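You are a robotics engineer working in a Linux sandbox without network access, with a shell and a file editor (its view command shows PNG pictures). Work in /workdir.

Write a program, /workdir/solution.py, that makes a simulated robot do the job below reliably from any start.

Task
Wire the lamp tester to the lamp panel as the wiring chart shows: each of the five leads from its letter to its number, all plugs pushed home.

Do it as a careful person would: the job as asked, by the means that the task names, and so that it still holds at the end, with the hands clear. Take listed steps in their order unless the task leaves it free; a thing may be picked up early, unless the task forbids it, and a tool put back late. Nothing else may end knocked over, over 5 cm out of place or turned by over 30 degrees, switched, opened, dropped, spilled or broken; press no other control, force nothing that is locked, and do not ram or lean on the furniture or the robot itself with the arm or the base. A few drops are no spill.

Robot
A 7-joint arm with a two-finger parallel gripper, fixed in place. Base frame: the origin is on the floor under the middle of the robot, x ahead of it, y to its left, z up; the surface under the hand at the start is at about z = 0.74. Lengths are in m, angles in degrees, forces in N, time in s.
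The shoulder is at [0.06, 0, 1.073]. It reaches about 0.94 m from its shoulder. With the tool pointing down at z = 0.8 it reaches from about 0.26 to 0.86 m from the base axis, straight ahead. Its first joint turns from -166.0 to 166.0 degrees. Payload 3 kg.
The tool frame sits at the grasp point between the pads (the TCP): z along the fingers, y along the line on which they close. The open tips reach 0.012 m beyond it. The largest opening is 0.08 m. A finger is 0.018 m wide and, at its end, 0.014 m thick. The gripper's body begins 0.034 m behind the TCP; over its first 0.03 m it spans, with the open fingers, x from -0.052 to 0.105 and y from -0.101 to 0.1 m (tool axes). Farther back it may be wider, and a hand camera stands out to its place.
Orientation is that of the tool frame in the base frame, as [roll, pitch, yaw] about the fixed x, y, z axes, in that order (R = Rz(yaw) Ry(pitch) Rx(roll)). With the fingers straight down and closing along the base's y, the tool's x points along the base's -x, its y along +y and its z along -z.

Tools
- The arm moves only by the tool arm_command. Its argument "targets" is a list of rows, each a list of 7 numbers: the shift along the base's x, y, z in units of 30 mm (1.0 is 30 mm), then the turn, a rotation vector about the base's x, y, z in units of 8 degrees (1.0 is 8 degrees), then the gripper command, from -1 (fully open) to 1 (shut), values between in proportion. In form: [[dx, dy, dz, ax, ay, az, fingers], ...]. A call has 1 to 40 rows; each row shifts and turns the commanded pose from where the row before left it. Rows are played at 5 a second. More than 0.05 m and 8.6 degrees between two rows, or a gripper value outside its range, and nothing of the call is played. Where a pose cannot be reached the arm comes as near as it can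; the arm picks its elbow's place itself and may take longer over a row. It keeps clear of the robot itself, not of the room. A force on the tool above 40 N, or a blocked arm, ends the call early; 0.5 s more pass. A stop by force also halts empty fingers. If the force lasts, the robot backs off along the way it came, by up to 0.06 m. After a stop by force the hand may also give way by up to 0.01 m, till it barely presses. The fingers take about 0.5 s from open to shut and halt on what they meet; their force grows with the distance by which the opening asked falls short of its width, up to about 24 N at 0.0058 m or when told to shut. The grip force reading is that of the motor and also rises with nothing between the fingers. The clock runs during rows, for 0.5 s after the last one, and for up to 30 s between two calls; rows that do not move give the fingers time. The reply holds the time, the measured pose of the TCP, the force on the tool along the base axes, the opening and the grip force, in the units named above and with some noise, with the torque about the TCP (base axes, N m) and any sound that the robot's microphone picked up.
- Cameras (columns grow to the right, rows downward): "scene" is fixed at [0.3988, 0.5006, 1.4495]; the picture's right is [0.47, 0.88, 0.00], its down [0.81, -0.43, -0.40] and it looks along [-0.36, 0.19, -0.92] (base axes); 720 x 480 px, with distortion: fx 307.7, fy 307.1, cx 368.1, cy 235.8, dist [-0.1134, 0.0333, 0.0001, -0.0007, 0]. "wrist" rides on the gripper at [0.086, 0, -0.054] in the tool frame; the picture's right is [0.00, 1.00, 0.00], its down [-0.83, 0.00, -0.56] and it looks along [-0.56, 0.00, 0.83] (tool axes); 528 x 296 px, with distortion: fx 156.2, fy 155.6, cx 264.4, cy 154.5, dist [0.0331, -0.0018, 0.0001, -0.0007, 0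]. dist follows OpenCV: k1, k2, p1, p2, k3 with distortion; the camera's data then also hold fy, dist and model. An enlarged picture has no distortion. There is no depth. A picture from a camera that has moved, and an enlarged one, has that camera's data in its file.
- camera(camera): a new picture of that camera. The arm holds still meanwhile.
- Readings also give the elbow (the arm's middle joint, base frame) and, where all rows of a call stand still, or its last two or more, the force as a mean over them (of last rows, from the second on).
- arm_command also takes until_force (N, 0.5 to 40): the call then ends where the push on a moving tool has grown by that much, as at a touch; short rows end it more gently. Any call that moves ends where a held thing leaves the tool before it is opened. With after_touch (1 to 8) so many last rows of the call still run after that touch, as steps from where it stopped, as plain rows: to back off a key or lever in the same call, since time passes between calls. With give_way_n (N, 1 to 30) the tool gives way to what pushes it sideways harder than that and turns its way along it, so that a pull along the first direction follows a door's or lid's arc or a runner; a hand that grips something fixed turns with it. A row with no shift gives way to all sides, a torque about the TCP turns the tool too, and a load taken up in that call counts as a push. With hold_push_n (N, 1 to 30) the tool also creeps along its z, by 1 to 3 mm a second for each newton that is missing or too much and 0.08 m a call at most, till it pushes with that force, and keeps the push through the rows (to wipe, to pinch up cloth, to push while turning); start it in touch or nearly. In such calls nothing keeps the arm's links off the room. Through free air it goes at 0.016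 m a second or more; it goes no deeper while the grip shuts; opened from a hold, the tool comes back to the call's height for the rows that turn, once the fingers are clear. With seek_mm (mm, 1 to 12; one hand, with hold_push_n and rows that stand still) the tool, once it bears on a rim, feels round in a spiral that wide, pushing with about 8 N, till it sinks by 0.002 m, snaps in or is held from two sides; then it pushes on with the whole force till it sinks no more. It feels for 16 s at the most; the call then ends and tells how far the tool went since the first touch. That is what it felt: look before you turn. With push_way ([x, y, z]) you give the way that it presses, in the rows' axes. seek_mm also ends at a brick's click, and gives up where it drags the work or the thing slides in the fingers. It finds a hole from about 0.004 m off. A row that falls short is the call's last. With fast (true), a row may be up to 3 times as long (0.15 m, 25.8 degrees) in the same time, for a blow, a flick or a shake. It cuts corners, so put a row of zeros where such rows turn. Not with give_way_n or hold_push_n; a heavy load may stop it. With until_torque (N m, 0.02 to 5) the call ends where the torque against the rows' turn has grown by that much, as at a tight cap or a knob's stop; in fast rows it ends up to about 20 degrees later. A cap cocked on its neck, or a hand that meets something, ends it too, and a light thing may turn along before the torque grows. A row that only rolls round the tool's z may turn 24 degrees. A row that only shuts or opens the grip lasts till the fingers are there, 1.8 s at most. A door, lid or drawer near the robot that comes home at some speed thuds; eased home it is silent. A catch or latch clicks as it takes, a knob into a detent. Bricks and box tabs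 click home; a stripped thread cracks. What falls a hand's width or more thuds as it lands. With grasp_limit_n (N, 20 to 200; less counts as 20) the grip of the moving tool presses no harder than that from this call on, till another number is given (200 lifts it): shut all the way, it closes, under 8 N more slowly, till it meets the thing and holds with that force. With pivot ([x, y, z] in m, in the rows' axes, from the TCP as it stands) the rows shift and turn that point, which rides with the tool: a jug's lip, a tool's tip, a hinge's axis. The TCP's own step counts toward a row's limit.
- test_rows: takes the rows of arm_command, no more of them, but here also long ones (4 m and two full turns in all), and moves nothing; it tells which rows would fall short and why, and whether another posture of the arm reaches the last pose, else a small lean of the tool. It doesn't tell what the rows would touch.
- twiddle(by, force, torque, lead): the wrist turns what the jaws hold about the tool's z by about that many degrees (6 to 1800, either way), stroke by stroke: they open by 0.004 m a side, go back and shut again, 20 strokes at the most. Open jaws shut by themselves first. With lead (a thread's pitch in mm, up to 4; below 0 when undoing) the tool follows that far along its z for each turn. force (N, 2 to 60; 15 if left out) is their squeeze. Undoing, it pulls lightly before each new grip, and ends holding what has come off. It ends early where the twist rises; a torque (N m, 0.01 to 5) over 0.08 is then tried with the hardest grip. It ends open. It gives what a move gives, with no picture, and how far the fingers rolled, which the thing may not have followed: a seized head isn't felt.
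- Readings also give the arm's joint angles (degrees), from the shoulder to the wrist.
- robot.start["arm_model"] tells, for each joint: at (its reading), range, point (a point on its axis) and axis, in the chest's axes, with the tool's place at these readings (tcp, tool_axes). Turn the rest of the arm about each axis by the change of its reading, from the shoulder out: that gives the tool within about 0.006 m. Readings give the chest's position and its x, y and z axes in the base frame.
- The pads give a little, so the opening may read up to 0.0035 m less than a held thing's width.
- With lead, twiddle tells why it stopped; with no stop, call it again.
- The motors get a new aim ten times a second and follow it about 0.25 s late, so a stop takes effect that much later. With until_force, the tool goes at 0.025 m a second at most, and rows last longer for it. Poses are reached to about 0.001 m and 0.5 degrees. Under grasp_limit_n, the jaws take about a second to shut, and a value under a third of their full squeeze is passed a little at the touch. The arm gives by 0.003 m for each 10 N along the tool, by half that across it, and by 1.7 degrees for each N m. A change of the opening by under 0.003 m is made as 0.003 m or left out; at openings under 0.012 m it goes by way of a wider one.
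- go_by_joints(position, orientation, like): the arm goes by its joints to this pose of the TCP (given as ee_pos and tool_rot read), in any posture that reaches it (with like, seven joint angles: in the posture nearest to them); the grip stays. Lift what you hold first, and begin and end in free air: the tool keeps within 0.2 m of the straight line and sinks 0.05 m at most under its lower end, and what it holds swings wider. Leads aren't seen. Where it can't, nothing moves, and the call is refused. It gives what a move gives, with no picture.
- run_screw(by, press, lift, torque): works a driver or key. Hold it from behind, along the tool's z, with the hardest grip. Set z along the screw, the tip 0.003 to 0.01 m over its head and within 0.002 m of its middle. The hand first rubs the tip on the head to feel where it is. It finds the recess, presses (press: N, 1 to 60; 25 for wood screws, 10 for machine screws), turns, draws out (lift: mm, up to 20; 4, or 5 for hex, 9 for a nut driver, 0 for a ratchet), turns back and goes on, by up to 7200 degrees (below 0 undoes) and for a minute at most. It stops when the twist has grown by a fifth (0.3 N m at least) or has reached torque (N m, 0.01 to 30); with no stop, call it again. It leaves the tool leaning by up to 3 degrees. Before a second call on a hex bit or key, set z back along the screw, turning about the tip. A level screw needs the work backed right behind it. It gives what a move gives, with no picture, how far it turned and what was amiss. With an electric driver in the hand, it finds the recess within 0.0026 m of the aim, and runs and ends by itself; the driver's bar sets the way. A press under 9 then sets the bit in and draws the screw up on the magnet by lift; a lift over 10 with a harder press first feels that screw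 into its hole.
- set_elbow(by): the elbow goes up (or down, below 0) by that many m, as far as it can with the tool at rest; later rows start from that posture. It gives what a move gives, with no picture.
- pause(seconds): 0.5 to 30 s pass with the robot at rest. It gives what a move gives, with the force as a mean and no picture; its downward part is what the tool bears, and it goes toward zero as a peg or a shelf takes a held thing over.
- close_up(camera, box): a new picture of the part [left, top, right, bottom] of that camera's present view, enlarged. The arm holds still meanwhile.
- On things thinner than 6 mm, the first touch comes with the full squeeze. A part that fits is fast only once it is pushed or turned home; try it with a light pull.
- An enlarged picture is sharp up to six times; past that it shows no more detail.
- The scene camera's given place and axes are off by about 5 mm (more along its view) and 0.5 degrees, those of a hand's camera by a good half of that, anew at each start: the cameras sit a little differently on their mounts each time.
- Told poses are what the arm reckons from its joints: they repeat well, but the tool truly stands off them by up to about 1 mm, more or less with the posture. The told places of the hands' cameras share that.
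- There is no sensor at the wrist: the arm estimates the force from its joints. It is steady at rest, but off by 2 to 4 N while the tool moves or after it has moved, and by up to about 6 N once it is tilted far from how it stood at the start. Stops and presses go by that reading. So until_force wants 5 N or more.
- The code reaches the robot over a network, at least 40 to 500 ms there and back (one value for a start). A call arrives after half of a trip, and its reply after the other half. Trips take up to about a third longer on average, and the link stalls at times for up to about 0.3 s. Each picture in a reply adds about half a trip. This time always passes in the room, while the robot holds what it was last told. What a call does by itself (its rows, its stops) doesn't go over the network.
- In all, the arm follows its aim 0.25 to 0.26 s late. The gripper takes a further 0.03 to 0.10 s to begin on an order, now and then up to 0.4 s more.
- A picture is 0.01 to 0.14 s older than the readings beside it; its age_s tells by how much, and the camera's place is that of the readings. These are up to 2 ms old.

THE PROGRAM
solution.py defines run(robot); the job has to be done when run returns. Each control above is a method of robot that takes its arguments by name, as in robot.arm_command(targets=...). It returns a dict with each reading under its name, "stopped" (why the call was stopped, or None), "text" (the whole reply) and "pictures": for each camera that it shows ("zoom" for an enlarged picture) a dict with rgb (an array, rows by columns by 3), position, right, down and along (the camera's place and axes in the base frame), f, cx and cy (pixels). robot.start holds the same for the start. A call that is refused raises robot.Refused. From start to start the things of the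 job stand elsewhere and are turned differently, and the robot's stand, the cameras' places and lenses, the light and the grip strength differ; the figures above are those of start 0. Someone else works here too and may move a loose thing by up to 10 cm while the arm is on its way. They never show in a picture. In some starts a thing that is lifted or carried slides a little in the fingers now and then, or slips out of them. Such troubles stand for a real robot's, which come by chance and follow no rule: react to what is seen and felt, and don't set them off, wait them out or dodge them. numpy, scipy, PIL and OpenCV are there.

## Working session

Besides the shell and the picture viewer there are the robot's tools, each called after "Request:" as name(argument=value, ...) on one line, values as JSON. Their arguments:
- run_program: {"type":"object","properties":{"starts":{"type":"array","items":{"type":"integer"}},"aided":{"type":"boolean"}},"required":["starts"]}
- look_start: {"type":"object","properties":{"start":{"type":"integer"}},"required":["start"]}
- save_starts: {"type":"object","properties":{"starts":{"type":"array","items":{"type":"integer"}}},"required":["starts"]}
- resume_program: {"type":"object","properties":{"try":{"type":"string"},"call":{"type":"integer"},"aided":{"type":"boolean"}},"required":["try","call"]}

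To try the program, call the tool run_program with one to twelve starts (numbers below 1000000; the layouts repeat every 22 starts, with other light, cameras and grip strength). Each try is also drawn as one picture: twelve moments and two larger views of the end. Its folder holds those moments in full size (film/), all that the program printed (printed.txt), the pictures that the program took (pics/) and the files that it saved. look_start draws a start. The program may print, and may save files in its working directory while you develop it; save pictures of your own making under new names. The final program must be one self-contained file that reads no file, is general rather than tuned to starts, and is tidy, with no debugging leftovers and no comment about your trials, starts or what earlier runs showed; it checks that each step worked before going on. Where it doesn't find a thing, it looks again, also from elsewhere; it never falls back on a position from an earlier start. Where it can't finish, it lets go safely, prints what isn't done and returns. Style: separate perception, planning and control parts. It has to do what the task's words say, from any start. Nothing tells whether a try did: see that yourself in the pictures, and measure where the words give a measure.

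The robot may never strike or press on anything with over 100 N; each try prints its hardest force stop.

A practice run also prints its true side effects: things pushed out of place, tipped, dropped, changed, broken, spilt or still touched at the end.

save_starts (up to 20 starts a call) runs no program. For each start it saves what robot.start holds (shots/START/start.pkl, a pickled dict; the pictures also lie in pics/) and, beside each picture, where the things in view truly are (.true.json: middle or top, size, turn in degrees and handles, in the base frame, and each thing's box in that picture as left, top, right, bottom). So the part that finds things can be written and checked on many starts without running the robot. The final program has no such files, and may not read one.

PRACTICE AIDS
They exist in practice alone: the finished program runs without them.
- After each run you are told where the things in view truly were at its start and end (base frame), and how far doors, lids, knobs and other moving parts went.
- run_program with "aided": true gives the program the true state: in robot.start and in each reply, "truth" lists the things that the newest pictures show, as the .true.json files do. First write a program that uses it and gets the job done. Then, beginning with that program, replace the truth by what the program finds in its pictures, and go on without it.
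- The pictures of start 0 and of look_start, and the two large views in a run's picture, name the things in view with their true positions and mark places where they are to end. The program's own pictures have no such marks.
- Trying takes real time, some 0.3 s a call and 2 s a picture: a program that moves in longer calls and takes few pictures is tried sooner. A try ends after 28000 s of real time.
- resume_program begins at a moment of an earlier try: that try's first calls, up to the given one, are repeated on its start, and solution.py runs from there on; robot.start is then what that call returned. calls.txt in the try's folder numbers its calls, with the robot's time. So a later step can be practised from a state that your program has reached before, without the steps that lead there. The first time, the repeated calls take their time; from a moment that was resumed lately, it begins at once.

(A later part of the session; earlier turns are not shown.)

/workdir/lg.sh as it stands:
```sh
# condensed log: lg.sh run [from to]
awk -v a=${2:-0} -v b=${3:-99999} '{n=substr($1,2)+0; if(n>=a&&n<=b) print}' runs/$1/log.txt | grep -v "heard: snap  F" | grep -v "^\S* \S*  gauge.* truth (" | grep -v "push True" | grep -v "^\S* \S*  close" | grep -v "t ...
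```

```bash
cd /workdir && sh lg.sh 015_start16 0 99999 200 | cut -c1-220 | head -150
```

```text
27 chart {'red': (0, 1), 'yellow': (1, 0), 'green': (2, 3), 'blue': (3, 4), 'white': (4, 2)}
27 boxes [(([266.4, 556.9, 779.4]), (135.13)), (([426.5, 716.6, 779.3]), (135.1))] [ 1.7 -2.8 -2.7 -0.3  6.4 -0.9]
31 SURVEY r(98,84)h11s0.93 r(140,71)h14s0.93 r(166,159)h-158s0.49 y(205,60)h-3s0.91 y(249,57)h-6s0.90 g(-40,112)h-3s0.89 g(-85,108)h-3s0.86 b(176,143)h-12s0.91 b(224,153)h-14s0.91 w(44,80)h-21s0.93 w(
31 JOB yellow(205,60)h-3s0.91 2 tester
35  grasp body cost 0.00 skew 0 tilt 29 off -6.0 tips 1.2 slide 0 draw 0.008
53 SURVEY r(98,83)h10s0.94 r(140,71)h14s0.93 r(166,160)h-158s0.48 y(245,53)h-45s0.92 g(-41,111)h-1s0.90 g(-85,108)h-3s0.87 b(176,143)h-12s0.91 b(223,153)h-18s0.89 b(166,191)h-16s0.44 b(184,283)h170s0.
53 JOB yellow(245,53)h-45s0.92 1 panel
57  grasp body cost 0.14 skew 12 tilt 38 off -6.0 tips 1.2 slide 0 draw 0.008
76 SURVEY r(98,83)h10s0.94 r(140,71)h15s0.75 y(141,74)h163s0.56 y(-32,101)h36s0.48 g(-41,112)h-1s0.88 g(-85,108)h-2s0.87 b(177,143)h-13s0.91 b(223,153)h-18s0.90 b(166,189)h-16s0.44 w(44,80)h-21s0.93 w
76 JOB blue(223,153)h-18s0.90 5 panel
80  grasp body cost 0.00 skew 0 tilt 29 off -6.0 tips 1.2 slide 0 draw 0.008
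104 SURVEY r(99,83)h10s0.94 r(141,71)h15s0.75 y(142,74)h163s0.56 y(-31,103)h37s0.48 y(-61,16)h6s0.47 g(-41,112)h-1s0.87 g(-85,108)h-3s0.87 b(174,141)h9s0.91 b(322,15)h3s0.47 w(45,80)h-21s0.93 w(6,64)h
104 JOB blue(174,141)h9s0.91 4 tester
108  grasp body cost 0.40 skew 0 tilt 29 off -6.0 tips 4.4 slide 0 draw 0.008
115  took w 0.0109 off [ 0.1  0.4 -0.2] F [1.1 1.7 0.6]
133 SURVEY r(99,84)h10s0.93 r(141,71)h15s0.76 y(142,71)h-24s0.55 y(-33,98)h36s0.47 g(-41,112)h-1s0.88 g(-85,108)h-3s0.87 b(25,16)h7s0.49 b(54,90)h55s0.49 b(325,19)h-9s0.45 b(38,66)h-155s0.45 w(6,64)h-
133 JOB green(-41,112)h-1s0.88 4 panel
137  grasp body cost 0.68 skew 0 tilt 22 off -11.0 tips 4.4 slide 0 draw 0.008
144  took w 0.0109 off [-0.1  0.5 -0. ] F [ 0.7  0.3 -0.5]
161 SURVEY r(98,84)h10s0.93 r(140,71)h15s0.75 y(141,76)h163s0.56 y(24,178)h-154s0.49 y(-61,16)h7s0.47 y(3,145)h-151s0.41 g(-86,108)h47s0.90 b(24,16)h9s0.50 b(56,89)h49s0.46 w(6,65)h-3s0.91 w(45,80)h-2
161 JOB green(-86,108)h47s0.90 3 tester
165  grasp body cost 0.00 skew 0 tilt 29 off -6.0 tips 1.2 slide 0 draw 0.008
189 SURVEY r(98,83)h10s0.94 r(140,71)h16s0.75 y(143,83)h168s0.59 b(26,39)h23s0.53 b(67,102)h62s0.44 b(49,81)h-146s0.41 w(18,49)h7s0.89 w(59,84)h-20s0.88 w(41,170)h16s0.55 w(28,134)h14s0.51
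189 JOB red(98,83)h10s0.94 1 tester
193  grasp body cost 0.05 skew 0 tilt 29 off -3.5 tips 1.2 slide 0 draw 0.008
217 SURVEY r(143,70)h26s0.77 r(24,122)h-127s0.54 r(-107,18)h22s0.49 r(42,172)h44s0.48 y(41,150)h4s0.59 y(147,70)h-15s0.53 y(-65,15)h19s0.49 y(8,101)h-130s0.41 b(20,66)h-4s0.61 b(24,28)h0s0.51 b(46,142
217 JOB red(143,70)h26s0.77 2 panel
221  grasp CORD cost 0.78 skew 97 tilt 0 off -104.9 tips 0.6 slide 0 draw 0.008
229  took w 0.002 off [0.6 0.2 0.3] F [ 0.6 -0.1 -1. ]
229  MOVE to (113,120) turn 26
236 SURVEY r(130,129)h-26s0.86 r(30,239)h-173s0.55 r(24,120)h-128s0.52 r(-108,16)h22s0.49 y(118,138)h151s0.56 b(23,38)h-1s0.54 b(19,98)h174s0.50 b(46,141)h82s0.49 b(326,17)h-19s0.44 w(59,83)h-21s0.93 
236 JOB red(130,129)h-26s0.86 2 panel
240  grasp body cost 0.63 skew 0 tilt 22 off -11.0 tips 4.4 slide 0 draw 0.036
247  took w 0.0109 off [0.4 0.8 0.9] F [ 1.8 -0.3  1.1]
262 SURVEY r(40,112)h-128s0.59 r(-108,17)h21s0.49 r(151,141)h152s0.40 y(22,102)h45s0.63 b(24,18)h5s0.50 b(71,145)h69s0.49 b(113,170)h-132s0.43 w(20,57)h17s0.92 w(64,85)h-21s0.92 w(52,136)h22s0.49
262 JOB white(64,85)h-21s0.92 3 panel
266  grasp body cost 0.23 skew 0 tilt 29 off -6.0 tips 1.2 slide 17 draw 0.008
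291 SURVEY r(-108,15)h21s0.50 r(-3,89)h-105s0.43 y(33,116)h-130s0.62 y(-65,14)h20s0.49 b(26,74)h177s0.54 b(106,164)h-127s0.49 b(26,18)h0s0.46 b(160,171)h116s0.40 w(19,79)h30s0.86 w(60,141)h43s0.55 w(1
291 JOB white(19,79)h30s0.86 5 tester
295  grasp CORD cost 1.92 skew -154 tilt 25 off -167.1 tips 0.6 slide 0 draw 0.008
302 PRINT Trying again: the fingers met something above the white plug.
308 SURVEY r(-108,16)h21s0.49 r(128,168)h112s0.45 y(-65,16)h20s0.48 b(27,78)h179s0.56 b(26,16)h0s0.50 b(73,145)h71s0.45 w(19,79)h29s0.84 w(60,141)h42s0.55 w(161,142)h141s0.52 w(240,19)h-12s0.51
308 JOB white(19,79)h29s0.84 5 tester
311 PRINT Trying again: there is no way to take the white plug.
317 SURVEY r(151,162)h-79s0.49 r(214,18)h-9s0.47 r(-5,89)h-114s0.40 y(33,108)h39s0.60 b(41,17)h-2s0.49 b(342,19)h-22s0.48 b(36,102)h175s0.45 b(75,144)h70s0.45 w(20,80)h31s0.86 w(165,144)h136s0.53 w(25
317 JOB white(20,80)h31s0.86 5 tester
321  grasp CORD cost 2.49 skew -145 tilt 25 off -160.1 tips 0.6 slide 0 draw 0.008
328 PRINT Trying again: the fingers met something above the white plug.
334 SURVEY r(148,163)h-82s0.49 r(217,17)h-17s0.48 r(-6,89)h-115s0.40 y(34,107)h39s0.58 g(12,77)h-153s0.49 g(123,180)h-110s0.44 b(41,17)h-2s0.48 b(343,20)h-23s0.47 b(126,168)h-121s0.47 b(37,93)h177s0.4
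334 JOB white(22,78)h30s0.90 5 tester
337 PRINT Trying again: there is no way to take the white plug.
343 SURVEY r(43,120)h-125s0.61 r(-118,37)h38s0.51 r(-20,87)h-100s0.42 y(30,117)h-128s0.61 y(-83,19)h25s0.51 g(-35,17)h7s0.49 b(10,29)h7s0.54 b(115,171)h-127s0.53 b(63,139)h64s0.52 b(15,67)h20s0.52 w(2
343 JOB white(224,18)h-7s0.53 5 tester
346 PRINT Trying again: the white plug is not where it was seen.
352 SURVEY r(42,119)h-124s0.60 r(-117,37)h39s0.50 r(-20,87)h-100s0.42 y(28,116)h-127s0.61 y(-82,18)h25s0.51 g(-35,17)h8s0.49 b(10,29)h7s0.54 b(99,161)h-128s0.54 b(16,67)h20s0.52 b(58,134)h59s0.46 w(20
352 JOB white(167,127)h138s0.50 5 tester
355 PRINT Trying again: the white plug is not where it was seen.
361 SURVEY r(197,8)h-7s0.51 r(-104,23)h42s0.46 r(-26,69)h-105s0.41 y(22,96)h40s0.62 y(-71,1)h24s0.49 y(151,2)h4s0.49 g(-23,1)h9s0.48 g(285,2)h-17s0.46 b(22,7)h3s0.53 b(27,78)h-178s0.51 b(66,135)h66s0.
361 JOB white(242,10)h-15s0.56 5 tester
364 PRINT Trying again: the white plug is not where it was seen.
370 SURVEY r(198,8)h-8s0.51 r(-115,1)h25s0.48 r(135,162)h120s0.46 r(193,46)h-17s0.41 y(22,96)h40s0.61 y(-72,1)h24s0.49 y(151,2)h4s0.48 g(-23,1)h8s0.48 g(285,2)h-17s0.46 b(22,15)h3s0.55 b(28,82)h-175s0
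370 JOB white(184,106)h135s0.53 5 tester
373 PRINT Trying again: the white plug is not where it was seen.
379 SURVEY r(-108,16)h21s0.50 r(133,166)h116s0.43 r(-9,90)h-113s0.40 y(36,117)h-128s0.62 y(-65,16)h20s0.48 y(64,143)h44s0.43 b(26,76)h178s0.59 b(26,16)h-1s0.50 b(74,144)h71s0.47 w(20,78)h28s0.86 w(60,
379 JOB white(60,138)h40s0.54 5 tester
382 PRINT Trying again: the white plug is not where it was seen.
388 SURVEY r(-108,17)h21s0.50 r(133,166)h116s0.43 r(-9,90)h-113s0.40 y(-65,16)h20s0.49 b(26,76)h178s0.58 b(26,16)h-2s0.50 b(106,162)h-126s0.48 b(324,19)h-21s0.45 w(20,79)h29s0.87 w(61,141)h43s0.55 w(1
388 JOB white(161,142)h141s0.52 5 tester
391 PRINT Trying again: the white plug is not where it was seen.
393 PRINT Not done: too many steps went wrong. Without a plug: 5 tester.
393 END real 974
```

View /workdir/runs/015_start16/film.png

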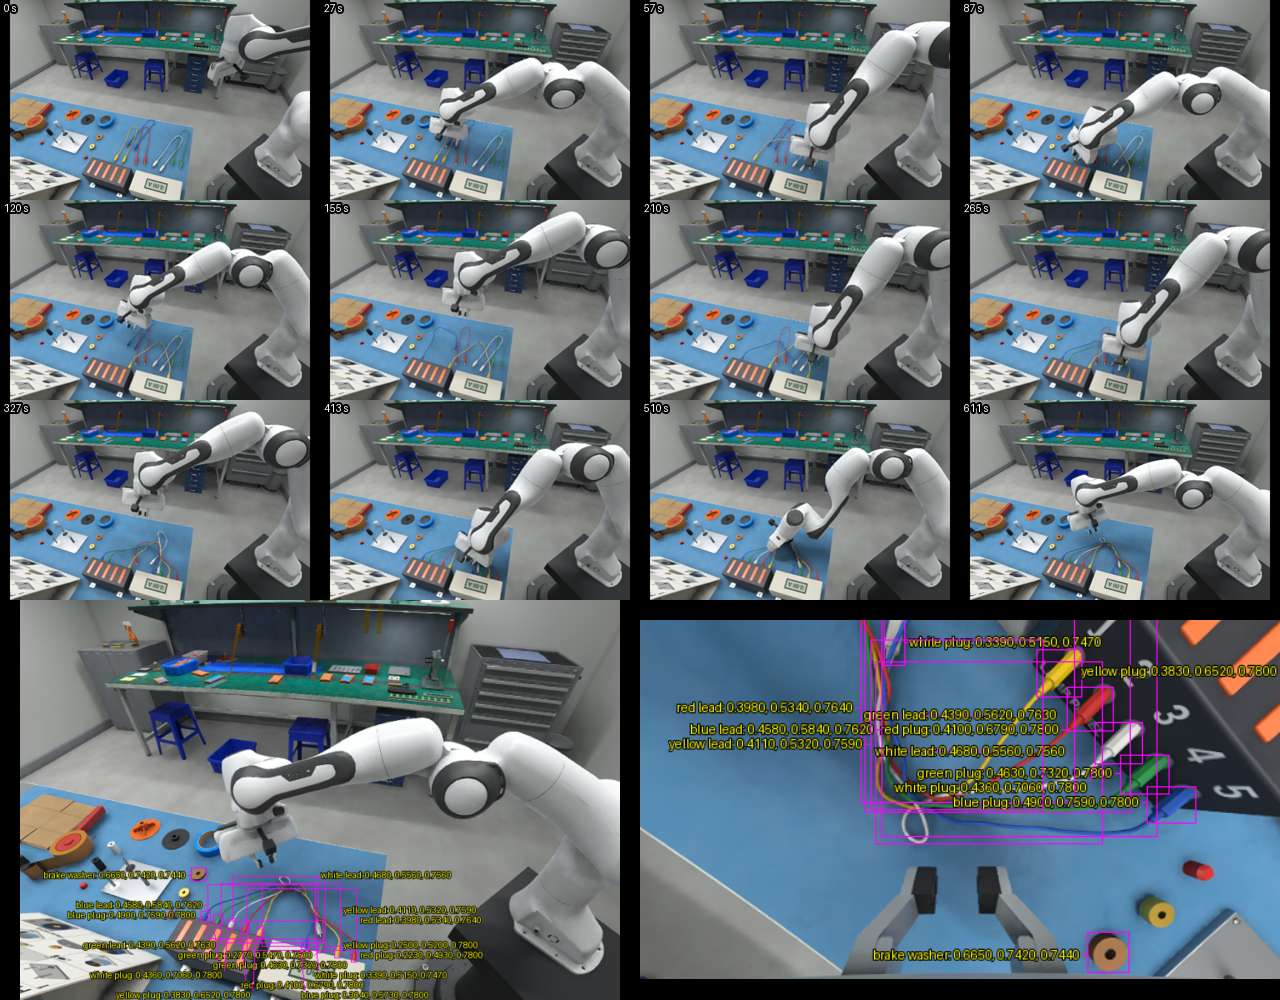

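```bash
cd /workdir && ls runs/015_start16/*.png | tr '\n' ' ' ; cat mont.py; python mont.py v/a.png 2 1.0 runs/015_start16/s031.png runs/015_start16/s104.png runs/015_start16/s189.png runs/015_start16/s262.png runs/015_start16/s291.png runs/015_start16/s308.png; python mont.py v/b.png 2 1.5 runs/015_start16/c26?.png runs/015_start16/c29?.png
```

```text
runs/015_start16/c034.png runs/015_start16/c056.png runs/015_start16/c079.png runs/015_start16/c107.png runs/015_start16/c136.png runs/015_start16/c164.png runs/015_start16/c192.png runs/015_start16/c220.png runs/015_start16/c239.png runs/015_start16/c265.png runs/015_start16/c294.png runs/015_start16/c311.png runs/015_start16/c320.png runs/015_start16/c337.png runs/015_start16/film.png runs/015_start16/s031.png runs/015_start16/s053.png runs/015_start16/s076.png runs/015_start16/s104.png runs/015_start16/s133.png runs/015_start16/s161.png runs/015_start16/s189.png runs/015_start16/s217.png runs/015_start16/s236.png runs/015_start16/s262.png runs/015_start16/s291.png runs/015_start16/s308.png runs/015_start16/s317.png runs/015_start16/s334.png runs/015_start16/s343.png runs/015_start16/s352.png runs/015_start16/s361.png runs/015_start16/s370.png runs/015_start16/s379.png runs/015_start16/s388.png import sys,cv2,numpy as np
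out=sys.argv[1]; cols=int(sys.argv[2]); sc=float(sys.argv[3]); ims=[cv2.imread(f) for f in sys.argv[4:]]
h=max(i.shape[0] for i in ims); w=max(i.shape[1] for i in ims)
L=[]
for i,f in zip(ims,sys.argv[4:]):
    c=np.zeros((h,w,3),np.uint8); c[:i.shape[0],:i.shape[1]]=i
    c=cv2.resize(c,None,fx=sc,fy=sc,interpolation=cv2.INTER_CUBIC if sc>=1 else cv2.INTER_AREA)
    cv2.putText(c,f.split('/')[-1][:-4],(3,14),0,0.45,(255,0,255),1); L.append(c)
while len(L)%cols: L.append(L[0]*0)
cv2.imwrite(out,np.vstack([np.hstack(L[i:i+cols]) for i in range(0,len(L),cols)]))
```

View /workdir/v/a.png

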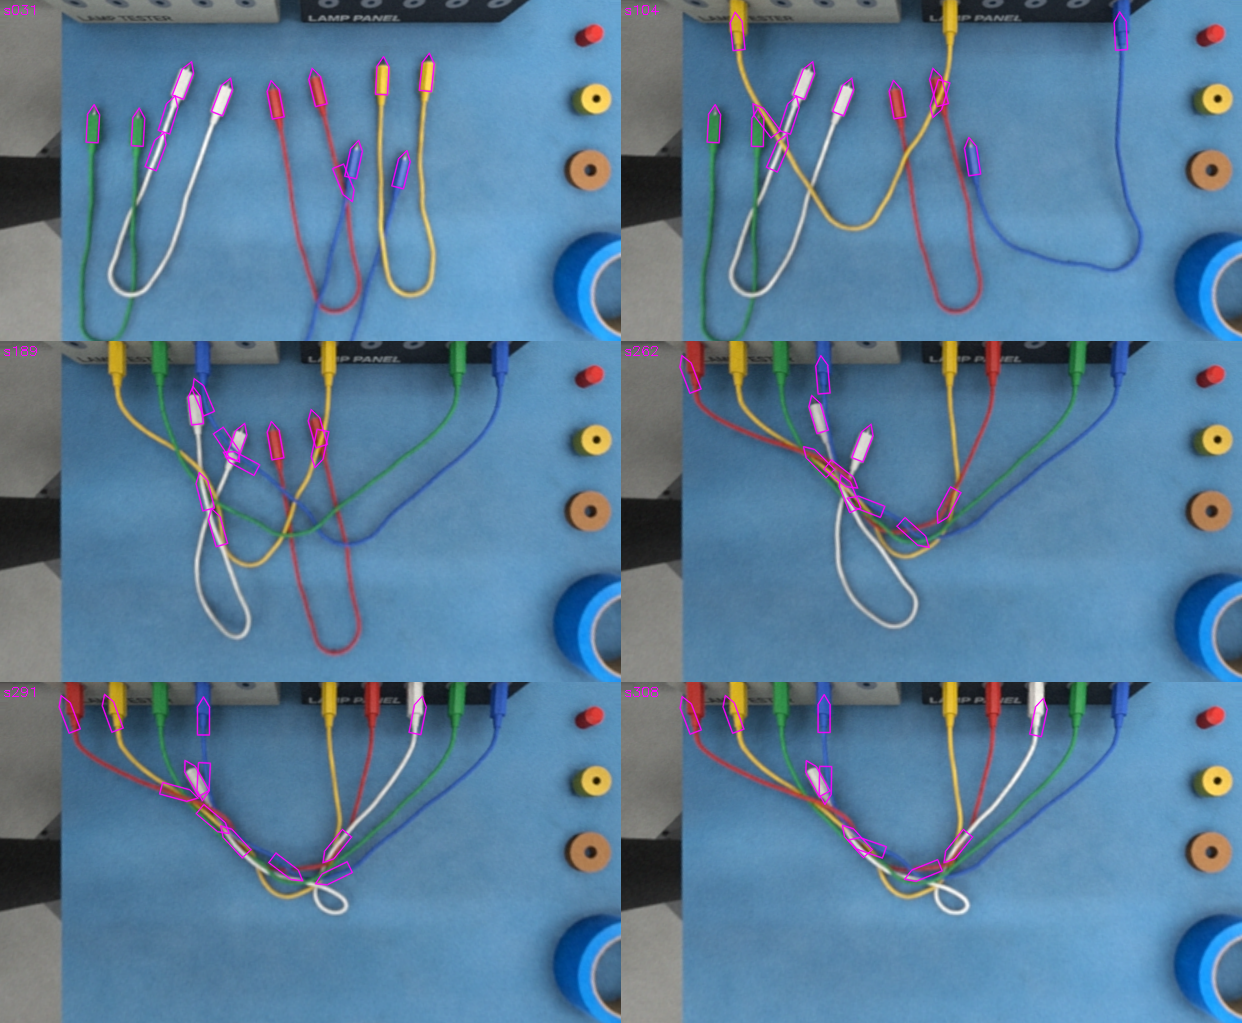

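View /workdir/v/b.png

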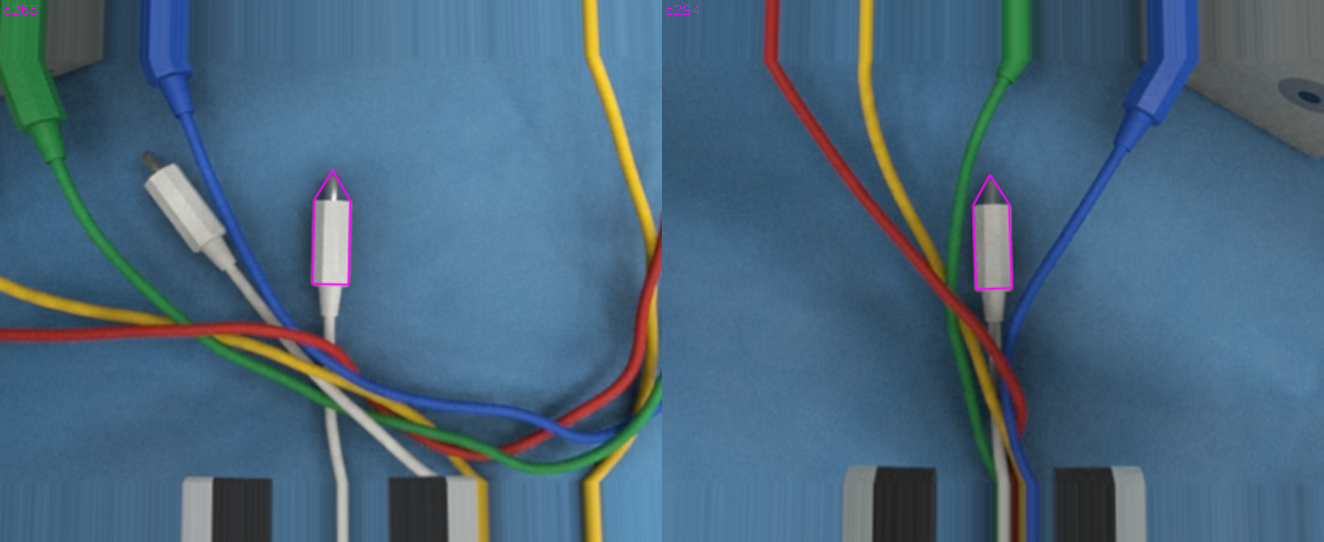

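```bash
cd /workdir && sh lg.sh 015_start1 0 99999 130 | grep -v SURVEY; echo; sh lg.sh 015_start3 0 99999 130 | grep -v SURVEY
```

```text
24 chart {'red': (0, 1), 'yellow': (1, 0), 'green': (2, 3), 'blue': (3, 4), 'white': (4, 2)}
24 boxes [(([301.8, 521.3, 779.5]), (135.04)), (([461.7, 680.9, 779.7]), (135.04))] [ 1.1  2.3  0.2  1.6  0.1 -1.4]
28 JOB blue(211,146)h-16s0.91 5 panel
32  grasp body cost 0.00 skew 0 tilt 29 off -6.0 tips 1.2 slide 0 draw 0.008
35  took w 0.0109 off [-0.2 -0.7  0.2] F [-1.8 -0.3  0.7]
52 JOB blue(167,134)h-13s0.92 4 tester
56  grasp body cost 0.00 skew 0 tilt 29 off -6.0 tips 1.2 slide 0 draw 0.008
63  took w 0.0109 off [-0.5  0.4 -0. ] F [-1.3 -0.4  0.7]
80 JOB white(147,39)h-21s0.92 3 panel
84  grasp body cost 0.08 skew 12 tilt 29 off -6.0 tips 1.2 slide 0 draw 0.008
92  took w 0.0109 off [0.8 0.  0.7] F [0.  0.4 1.8]
107 JOB white(105,23)h-23s0.92 5 tester
111  grasp body cost 0.20 skew 12 tilt 38 off -11.0 tips 1.2 slide 0 draw 0.008
116  took w 0.0109 off [-0.  -0.6  0.4] F [-0.9  0.7  1.5]
131 JOB red(26,136)h-12s0.94 1 tester
135  grasp body cost 0.00 skew 0 tilt 29 off -6.0 tips 1.2 slide 0 draw 0.008
139  took w 0.0109 off [-0.5 -0.1 -0.2] F [-1.1 -0.2  1.1]
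156 JOB red(103,133)h-21s0.87 2 panel
160  grasp CORD cost 0.47 skew -18 tilt 0 off -51.4 tips 0.6 slide 0 draw 0.008
168  took w 0.0018 off [0.  0.2 0.6] F [1.  0.  1.8]
168  MOVE to (63,180) turn -2
175 JOB red(64,181)h-39s0.97 2 panel
179  grasp body cost 0.01 skew 0 tilt 29 off -6.0 tips 1.2 slide 0 draw 0.008
185  took w 0.0109 off [-0.4  0.4  0.9] F [ 0.4 -1.9  0.8]
200 JOB green(-44,57)h10s0.89 4 panel
204  grasp body cost 0.16 skew 0 tilt 29 off -6.0 tips 1.2 slide 10 draw 0.008
212  took w 0.0109 off [ 0.5  0.1 -0.3] F [ 0.4 -1.3 -0.2]
230 JOB yellow(292,61)h-29s0.92 2 tester
234  grasp CORD cost 0.68 skew -7 tilt 25 off -131.7 tips 0.6 slide 0 draw 0.008
239 PRINT Trying again: the yellow lead is not held properly.
245 JOB yellow(292,61)h-29s0.91 2 tester
249  grasp CORD cost 0.77 skew -3 tilt 25 off -139.8 tips 0.6 slide 0 draw 0.008
257 PRINT Trying again: the yellow lead is not held properly.
263 JOB green(-89,62)h54s0.85 3 tester
267  grasp body cost 1.60 skew -36 tilt 29 off -6.0 tips 4.4 slide 24 draw 0.008
274    cmd {'until_force': 8.0} stop: row 4: the force on the tool changed by as much as was aske heard: pop  F [1.5, -0.1, 0.9] w
274 PRINT Trying again: the fingers met something above the green plug.
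297 INSPECT False
301 JOB green(-89,61)h57s0.89 3 tester
305  grasp body cost 0.53 skew -24 tilt 29 off -6.0 tips 4.4 slide 0 draw 0.008
310  took w 0.0107 off [0.3 0.3 0.9] F [-0.1  0.1  2.4]
323 JOB red(-75,16)h42s0.90 1 tester
326 PRINT Trying again: there is no way to take the red plug.
332 JOB red(-74,15)h43s0.90 1 tester
336  grasp CORD cost 2.54 skew 150 tilt 0 off -174.3 tips 0.6 slide 0 draw 0.008
343    cmd {'until_force': 8.0} stop: row 6: the force on the tool changed by as much as was aske heard: None  F [-0.4, -1.5, 1.7]
343 PRINT Trying again: the fingers met something above the red plug.
349 JOB red(-77,20)h42s0.94 1 tester
353  grasp body cost 0.51 skew -36 tilt 38 off -6.0 tips 4.4 slide 0 draw 0.008
361  took w 0.0104 off [ 0.9 -0.9  4.5] F [ 0.  -4.9 11.5]
362    cmd {} stop: row 4: the held thing left the tool; the commanded pose is  heard: None  F [-0.7, -0.8, -0.3] w 0.0
362 PRINT Trying again: the red lead is not held properly.
368 JOB red(-75,20)h45s0.94 1 tester
372  grasp CORD cost 2.30 skew 141 tilt 0 off -181.4 tips 0.6 slide 0 draw 0.008
378    cmd {'until_force': 8.0} stop: row 6: the force on the tool changed by as much as was aske heard: None  F [1.1, -1.2, 0.7] 
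378 PRINT Trying again: the fingers met something above the red plug.
384 JOB red(121,165)h144s0.46 1 tester
387 PRINT Trying again: the red plug is not where it was seen.
393 JOB red(-76,20)h49s0.81 1 tester
397  grasp CORD cost 2.55 skew -37 tilt 0 off -181.8 tips 0.6 slide 0 draw 0.008
404 PRINT Trying again: the fingers met something above the red plug.
410 JOB red(197,4)h-6s0.51 1 tester
413 PRINT Trying again: the red plug is not where it was seen.
419 JOB red(-50,42)h59s0.45 1 tester
422 PRINT Trying again: the red plug is not where it was seen.
428 JOB red(-76,21)h49s0.89 1 tester
432  grasp CORD cost 4.07 skew -25 tilt 0 off -153.9 tips 0.6 slide 0 draw 0.008
437  took w 0.0026 off [ 0.4 -0.5  0.4] F [ 0.2 -2.   0.3]
437  MOVE to (-17,90) turn 16
438    cmd {} stop:  heard: pop  F [2.9, -0.9, 1.9] w 0.0026
462 INSPECT False
465 JOB red(7,109)h33s0.88 1 tester
469  grasp body cost 0.00 skew 0 tilt 29 off -6.0 tips 1.2 slide 0 draw 0.008
476  took w 0.0109 off [0.5 0.2 0.4] F [ 0.8 -0.6  1.5]
493 JOB green(-43,53)h14s0.79 3 tester
497  grasp body cost 0.40 skew -12 tilt 29 off -6.0 tips 1.2 slide 24 draw 0.008
500    cmd {} stop:  heard: pop  F [1.3, -0.8, 1.7] w 0.026
541 INSPECT False
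544 JOB red(-94,25)h47s0.89 1 tester
548  grasp body cost 0.52 skew -36 tilt 29 off -11.0 tips 4.4 slide 0 draw 0.008
555  took w 0.0099 off [ 2.  -1.   1.6] F [ 3.7 -4.1  3.3]
572 JOB yellow(292,60)h-30s0.94 2 tester
577  grasp CORD cost 0.66 skew 6 tilt 0 off -155.8 tips 0.6 slide 0 draw 0.008
582  took w 0.0018 off [-0.1  0.2  0.7] F [ 2.5 -1.2  3.2]
582  MOVE to (273,120) turn 5
589 JOB yellow(267,118)h-17s0.77 2 tester
594  grasp CORD cost 0.49 skew -1 tilt 0 off -67.9 tips 0.6 slide 0 draw 0.008
601  took w 0.0013 off [0.2 0.9 0.7] F [ 0.6 -0.8  1.7]
601  MOVE to (253,170) turn 1
608 JOB yellow(249,168)h-22s0.94 2 tester
612  grasp body cost 0.04 skew 0 tilt 29 off -3.5 tips 1.2 slide 0 draw 0.008
616  took w 0.0109 off [-0.  -0.1  0.2] F [ 1.5 -0.6  2.4]
633 JOB yellow(319,88)h-64s0.95 1 panel
637  grasp body cost 1.18 skew 24 tilt 38 off -3.5 tips 4.4 slide 0 draw 0.008
645  took w 0.0104 off [0.9 0.9 2.9] F [-1.3 -1.8  3.6]
690 INSPECT True
690 PRINT All five leads are plugged in as the chart shows.
690 END real 1593

24 chart {'red': (0, 1), 'yellow': (1, 0), 'green': (2, 3), 'blue': (3, 4), 'white': (4, 2)}
24 boxes [(([ 89.1, 591.4, 779.7]), (135.28)), (([248.8, 751.3, 779.6]), (135.26))] [ 4.2  0.7 -0.4  1.7  7.9 -2.4]
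28 JOB blue(215,171)h1s0.91 5 panel
32  grasp body cost 0.00 skew 0 tilt 29 off -6.0 tips 1.2 slide 0 draw 0.008
39  took w 0.011 off [ 0.2 -0.6 -0.1] F [-0.9 -1.2 -0.9]
52 JOB blue(170,169)h34s0.92 4 tester
56  grasp body cost 0.00 skew 0 tilt 29 off -6.0 tips 1.2 slide 0 draw 0.008
63  took w 0.011 off [-0.4  0.2  0.6] F [ 0.7 -0.6 -1.3]
80 JOB red(108,52)h10s0.96 2 panel
84  grasp body cost 0.00 skew 0 tilt 29 off -6.0 tips 1.2 slide 0 draw 0.008
107 JOB red(64,60)h10s0.94 1 tester
111  grasp body cost 0.43 skew 0 tilt 29 off -6.0 tips 1.2 slide 24 draw 0.008
117    cmd {'until_force': 8.0} stop: row 6: the force on the tool changed by as much as was aske heard: pop  F [2.5, -1.0, 0.8] w
117 PRINT Trying again: the fingers met something above the red plug.
128 INSPECT False
132 JOB red(65,59)h11s0.90 1 tester
136  grasp body cost 0.37 skew 0 tilt 29 off -6.0 tips 4.4 slide 0 draw 0.008
141  took w 0.0108 off [-0.8 -0.4  0.3] F [-0.1 -0.5 -0.3]
155 JOB blue(-11,88)h13s0.83 4 tester
159  grasp body cost 0.94 skew 0 tilt 29 off -6.0 tips 4.4 slide 0 draw 0.008
166  took w 0.0108 off [-0.1 -0.2  0.8] F [ 0.1 -1.5 -0.3]
183 JOB white(55,132)h-13s0.86 3 panel
187  grasp CORD cost 0.42 skew -0 tilt 0 off -36.0 tips 0.6 slide 0 draw 0.008
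194  took w 0.0017 off [ 0.2 -0.2  0.1] F [-0.3  1.   0.1]
194  MOVE to (53,180) turn 12
201 JOB white(53,178)h3s0.96 3 panel
205  grasp body cost 0.00 skew 0 tilt 29 off -6.0 tips 1.2 slide 0 draw 0.008
212  took w 0.011 off [-0.8  0.1 -0. ] F [-0.2 -1.9  0.1]
229 JOB white(20,118)h22s0.94 5 tester
233  grasp body cost 0.25 skew 36 tilt 29 off -6.0 tips 1.2 slide 0 draw 0.036
255 JOB green(-8,37)h35s0.93 4 panel
259  grasp body cost 0.25 skew -24 tilt 38 off -8.5 tips 1.2 slide 0 draw 0.008
278 JOB green(-42,55)h97s0.93 3 tester
281 PRINT Trying again: there is no way to take the green plug.
287 JOB green(-42,55)h97s0.93 3 tester
290 PRINT Trying again: there is no way to take the green plug.
296 JOB green(-41,54)h97s0.96 3 tester
300  grasp CORD cost 2.57 skew 112 tilt 0 off -80.0 tips 0.6 slide 0 draw 0.008
306    cmd {'until_force': 8.0} stop: row 6: the force on the tool changed by as much as was aske heard: None  F [-1.0, -0.7, 2.2]
306 PRINT Trying again: the fingers met something above the green plug.
312 JOB green(-41,54)h98s0.95 3 tester
315 PRINT Trying again: there is no way to take the green plug.
321 JOB green(-44,55)h97s0.86 3 tester
324 PRINT Trying again: there is no way to take the green plug.
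330 JOB green(-44,55)h97s0.86 3 tester
333 PRINT Trying again: there is no way to take the green plug.
339 JOB green(290,2)h-28s0.47 3 tester
342 PRINT Trying again: the green plug is not where it was seen.
348 JOB green(290,0)h-26s0.49 3 tester
351 PRINT Trying again: the green plug is not where it was seen.
357 JOB green(-42,55)h97s0.92 3 tester
361  grasp CORD cost 4.59 skew 94 tilt 0 off -86.6 tips 0.6 slide 0 draw 0.008
368    cmd {'until_force': 8.0} stop: row 6: the force on the tool changed by as much as was aske heard: None  F [-1.6, -1.3, 1.9]
368 PRINT Trying again: the fingers met something above the green plug.
374 JOB green(-42,55)h98s0.92 3 tester
378  grasp CORD cost 2.40 skew -58 tilt 0 off -98.6 tips 0.6 slide 0 draw 0.008
386  took w 0.0029 off [0.2 0.4 0.1] F [-1.  -1.2  0.5]
386  MOVE to (33,100) turn 18
387    cmd {} stop:  heard: pop  F [-1.5, -0.5, 1.2] w 0.0029
411 INSPECT False
414 JOB red(10,55)h38s0.92 1 tester
418  grasp body cost 0.30 skew -12 tilt 38 off -6.0 tips 1.2 slide 10 draw 0.008
444 JOB green(31,108)h119s0.73 3 tester
448  grasp CORD cost 0.70 skew 107 tilt 0 off -41.2 tips 0.6 slide 0 draw 0.008
454  took w 0.0019 off [-0.1  0.2  0. ] F [ 0.7 -1.2  0.3]
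454  MOVE to (93,140) turn 17
462 JOB green(129,166)h142s0.76 3 tester
466  grasp body cost 0.40 skew -12 tilt 29 off -6.0 tips 1.2 slide 17 draw 0.008
492 JOB yellow(304,145)h21s0.92 2 tester
496  grasp body cost 0.08 skew -12 tilt 29 off -6.0 tips 1.2 slide 0 draw 0.008
518 JOB yellow(332,126)h-65s0.94 1 panel
522  grasp body cost 0.25 skew 36 tilt 29 off -6.0 tips 1.2 slide 0 draw 0.008
570 INSPECT True
570 PRINT All five leads are plugged in as the chart shows.
570 END real 1357
```

```bash
cd /workdir && python mont.py v/a.png 3 0.68 runs/015_start3/s028.png runs/015_start3/s107.png runs/015_start3/s155.png runs/015_start3/s255.png runs/015_start3/s278.png runs/015_start3/s414.png runs/015_start1/s028.png runs/015_start1/s131.png runs/015_start1/s200.png runs/015_start1/s263.png runs/015_start1/s323.png runs/015_start1/s493.png; python mont.py v/b.png 3 1.0 runs/015_start3/c110.png runs/015_start3/c135.png runs/015_start3/c281.png runs/015_start1/c266.png runs/015_start1/c304.png runs/015_start1/c326.png runs/015_start1/c496.png runs/015_start1/c547.png runs/015_start1/c636.png
```

```text
(no output)
```

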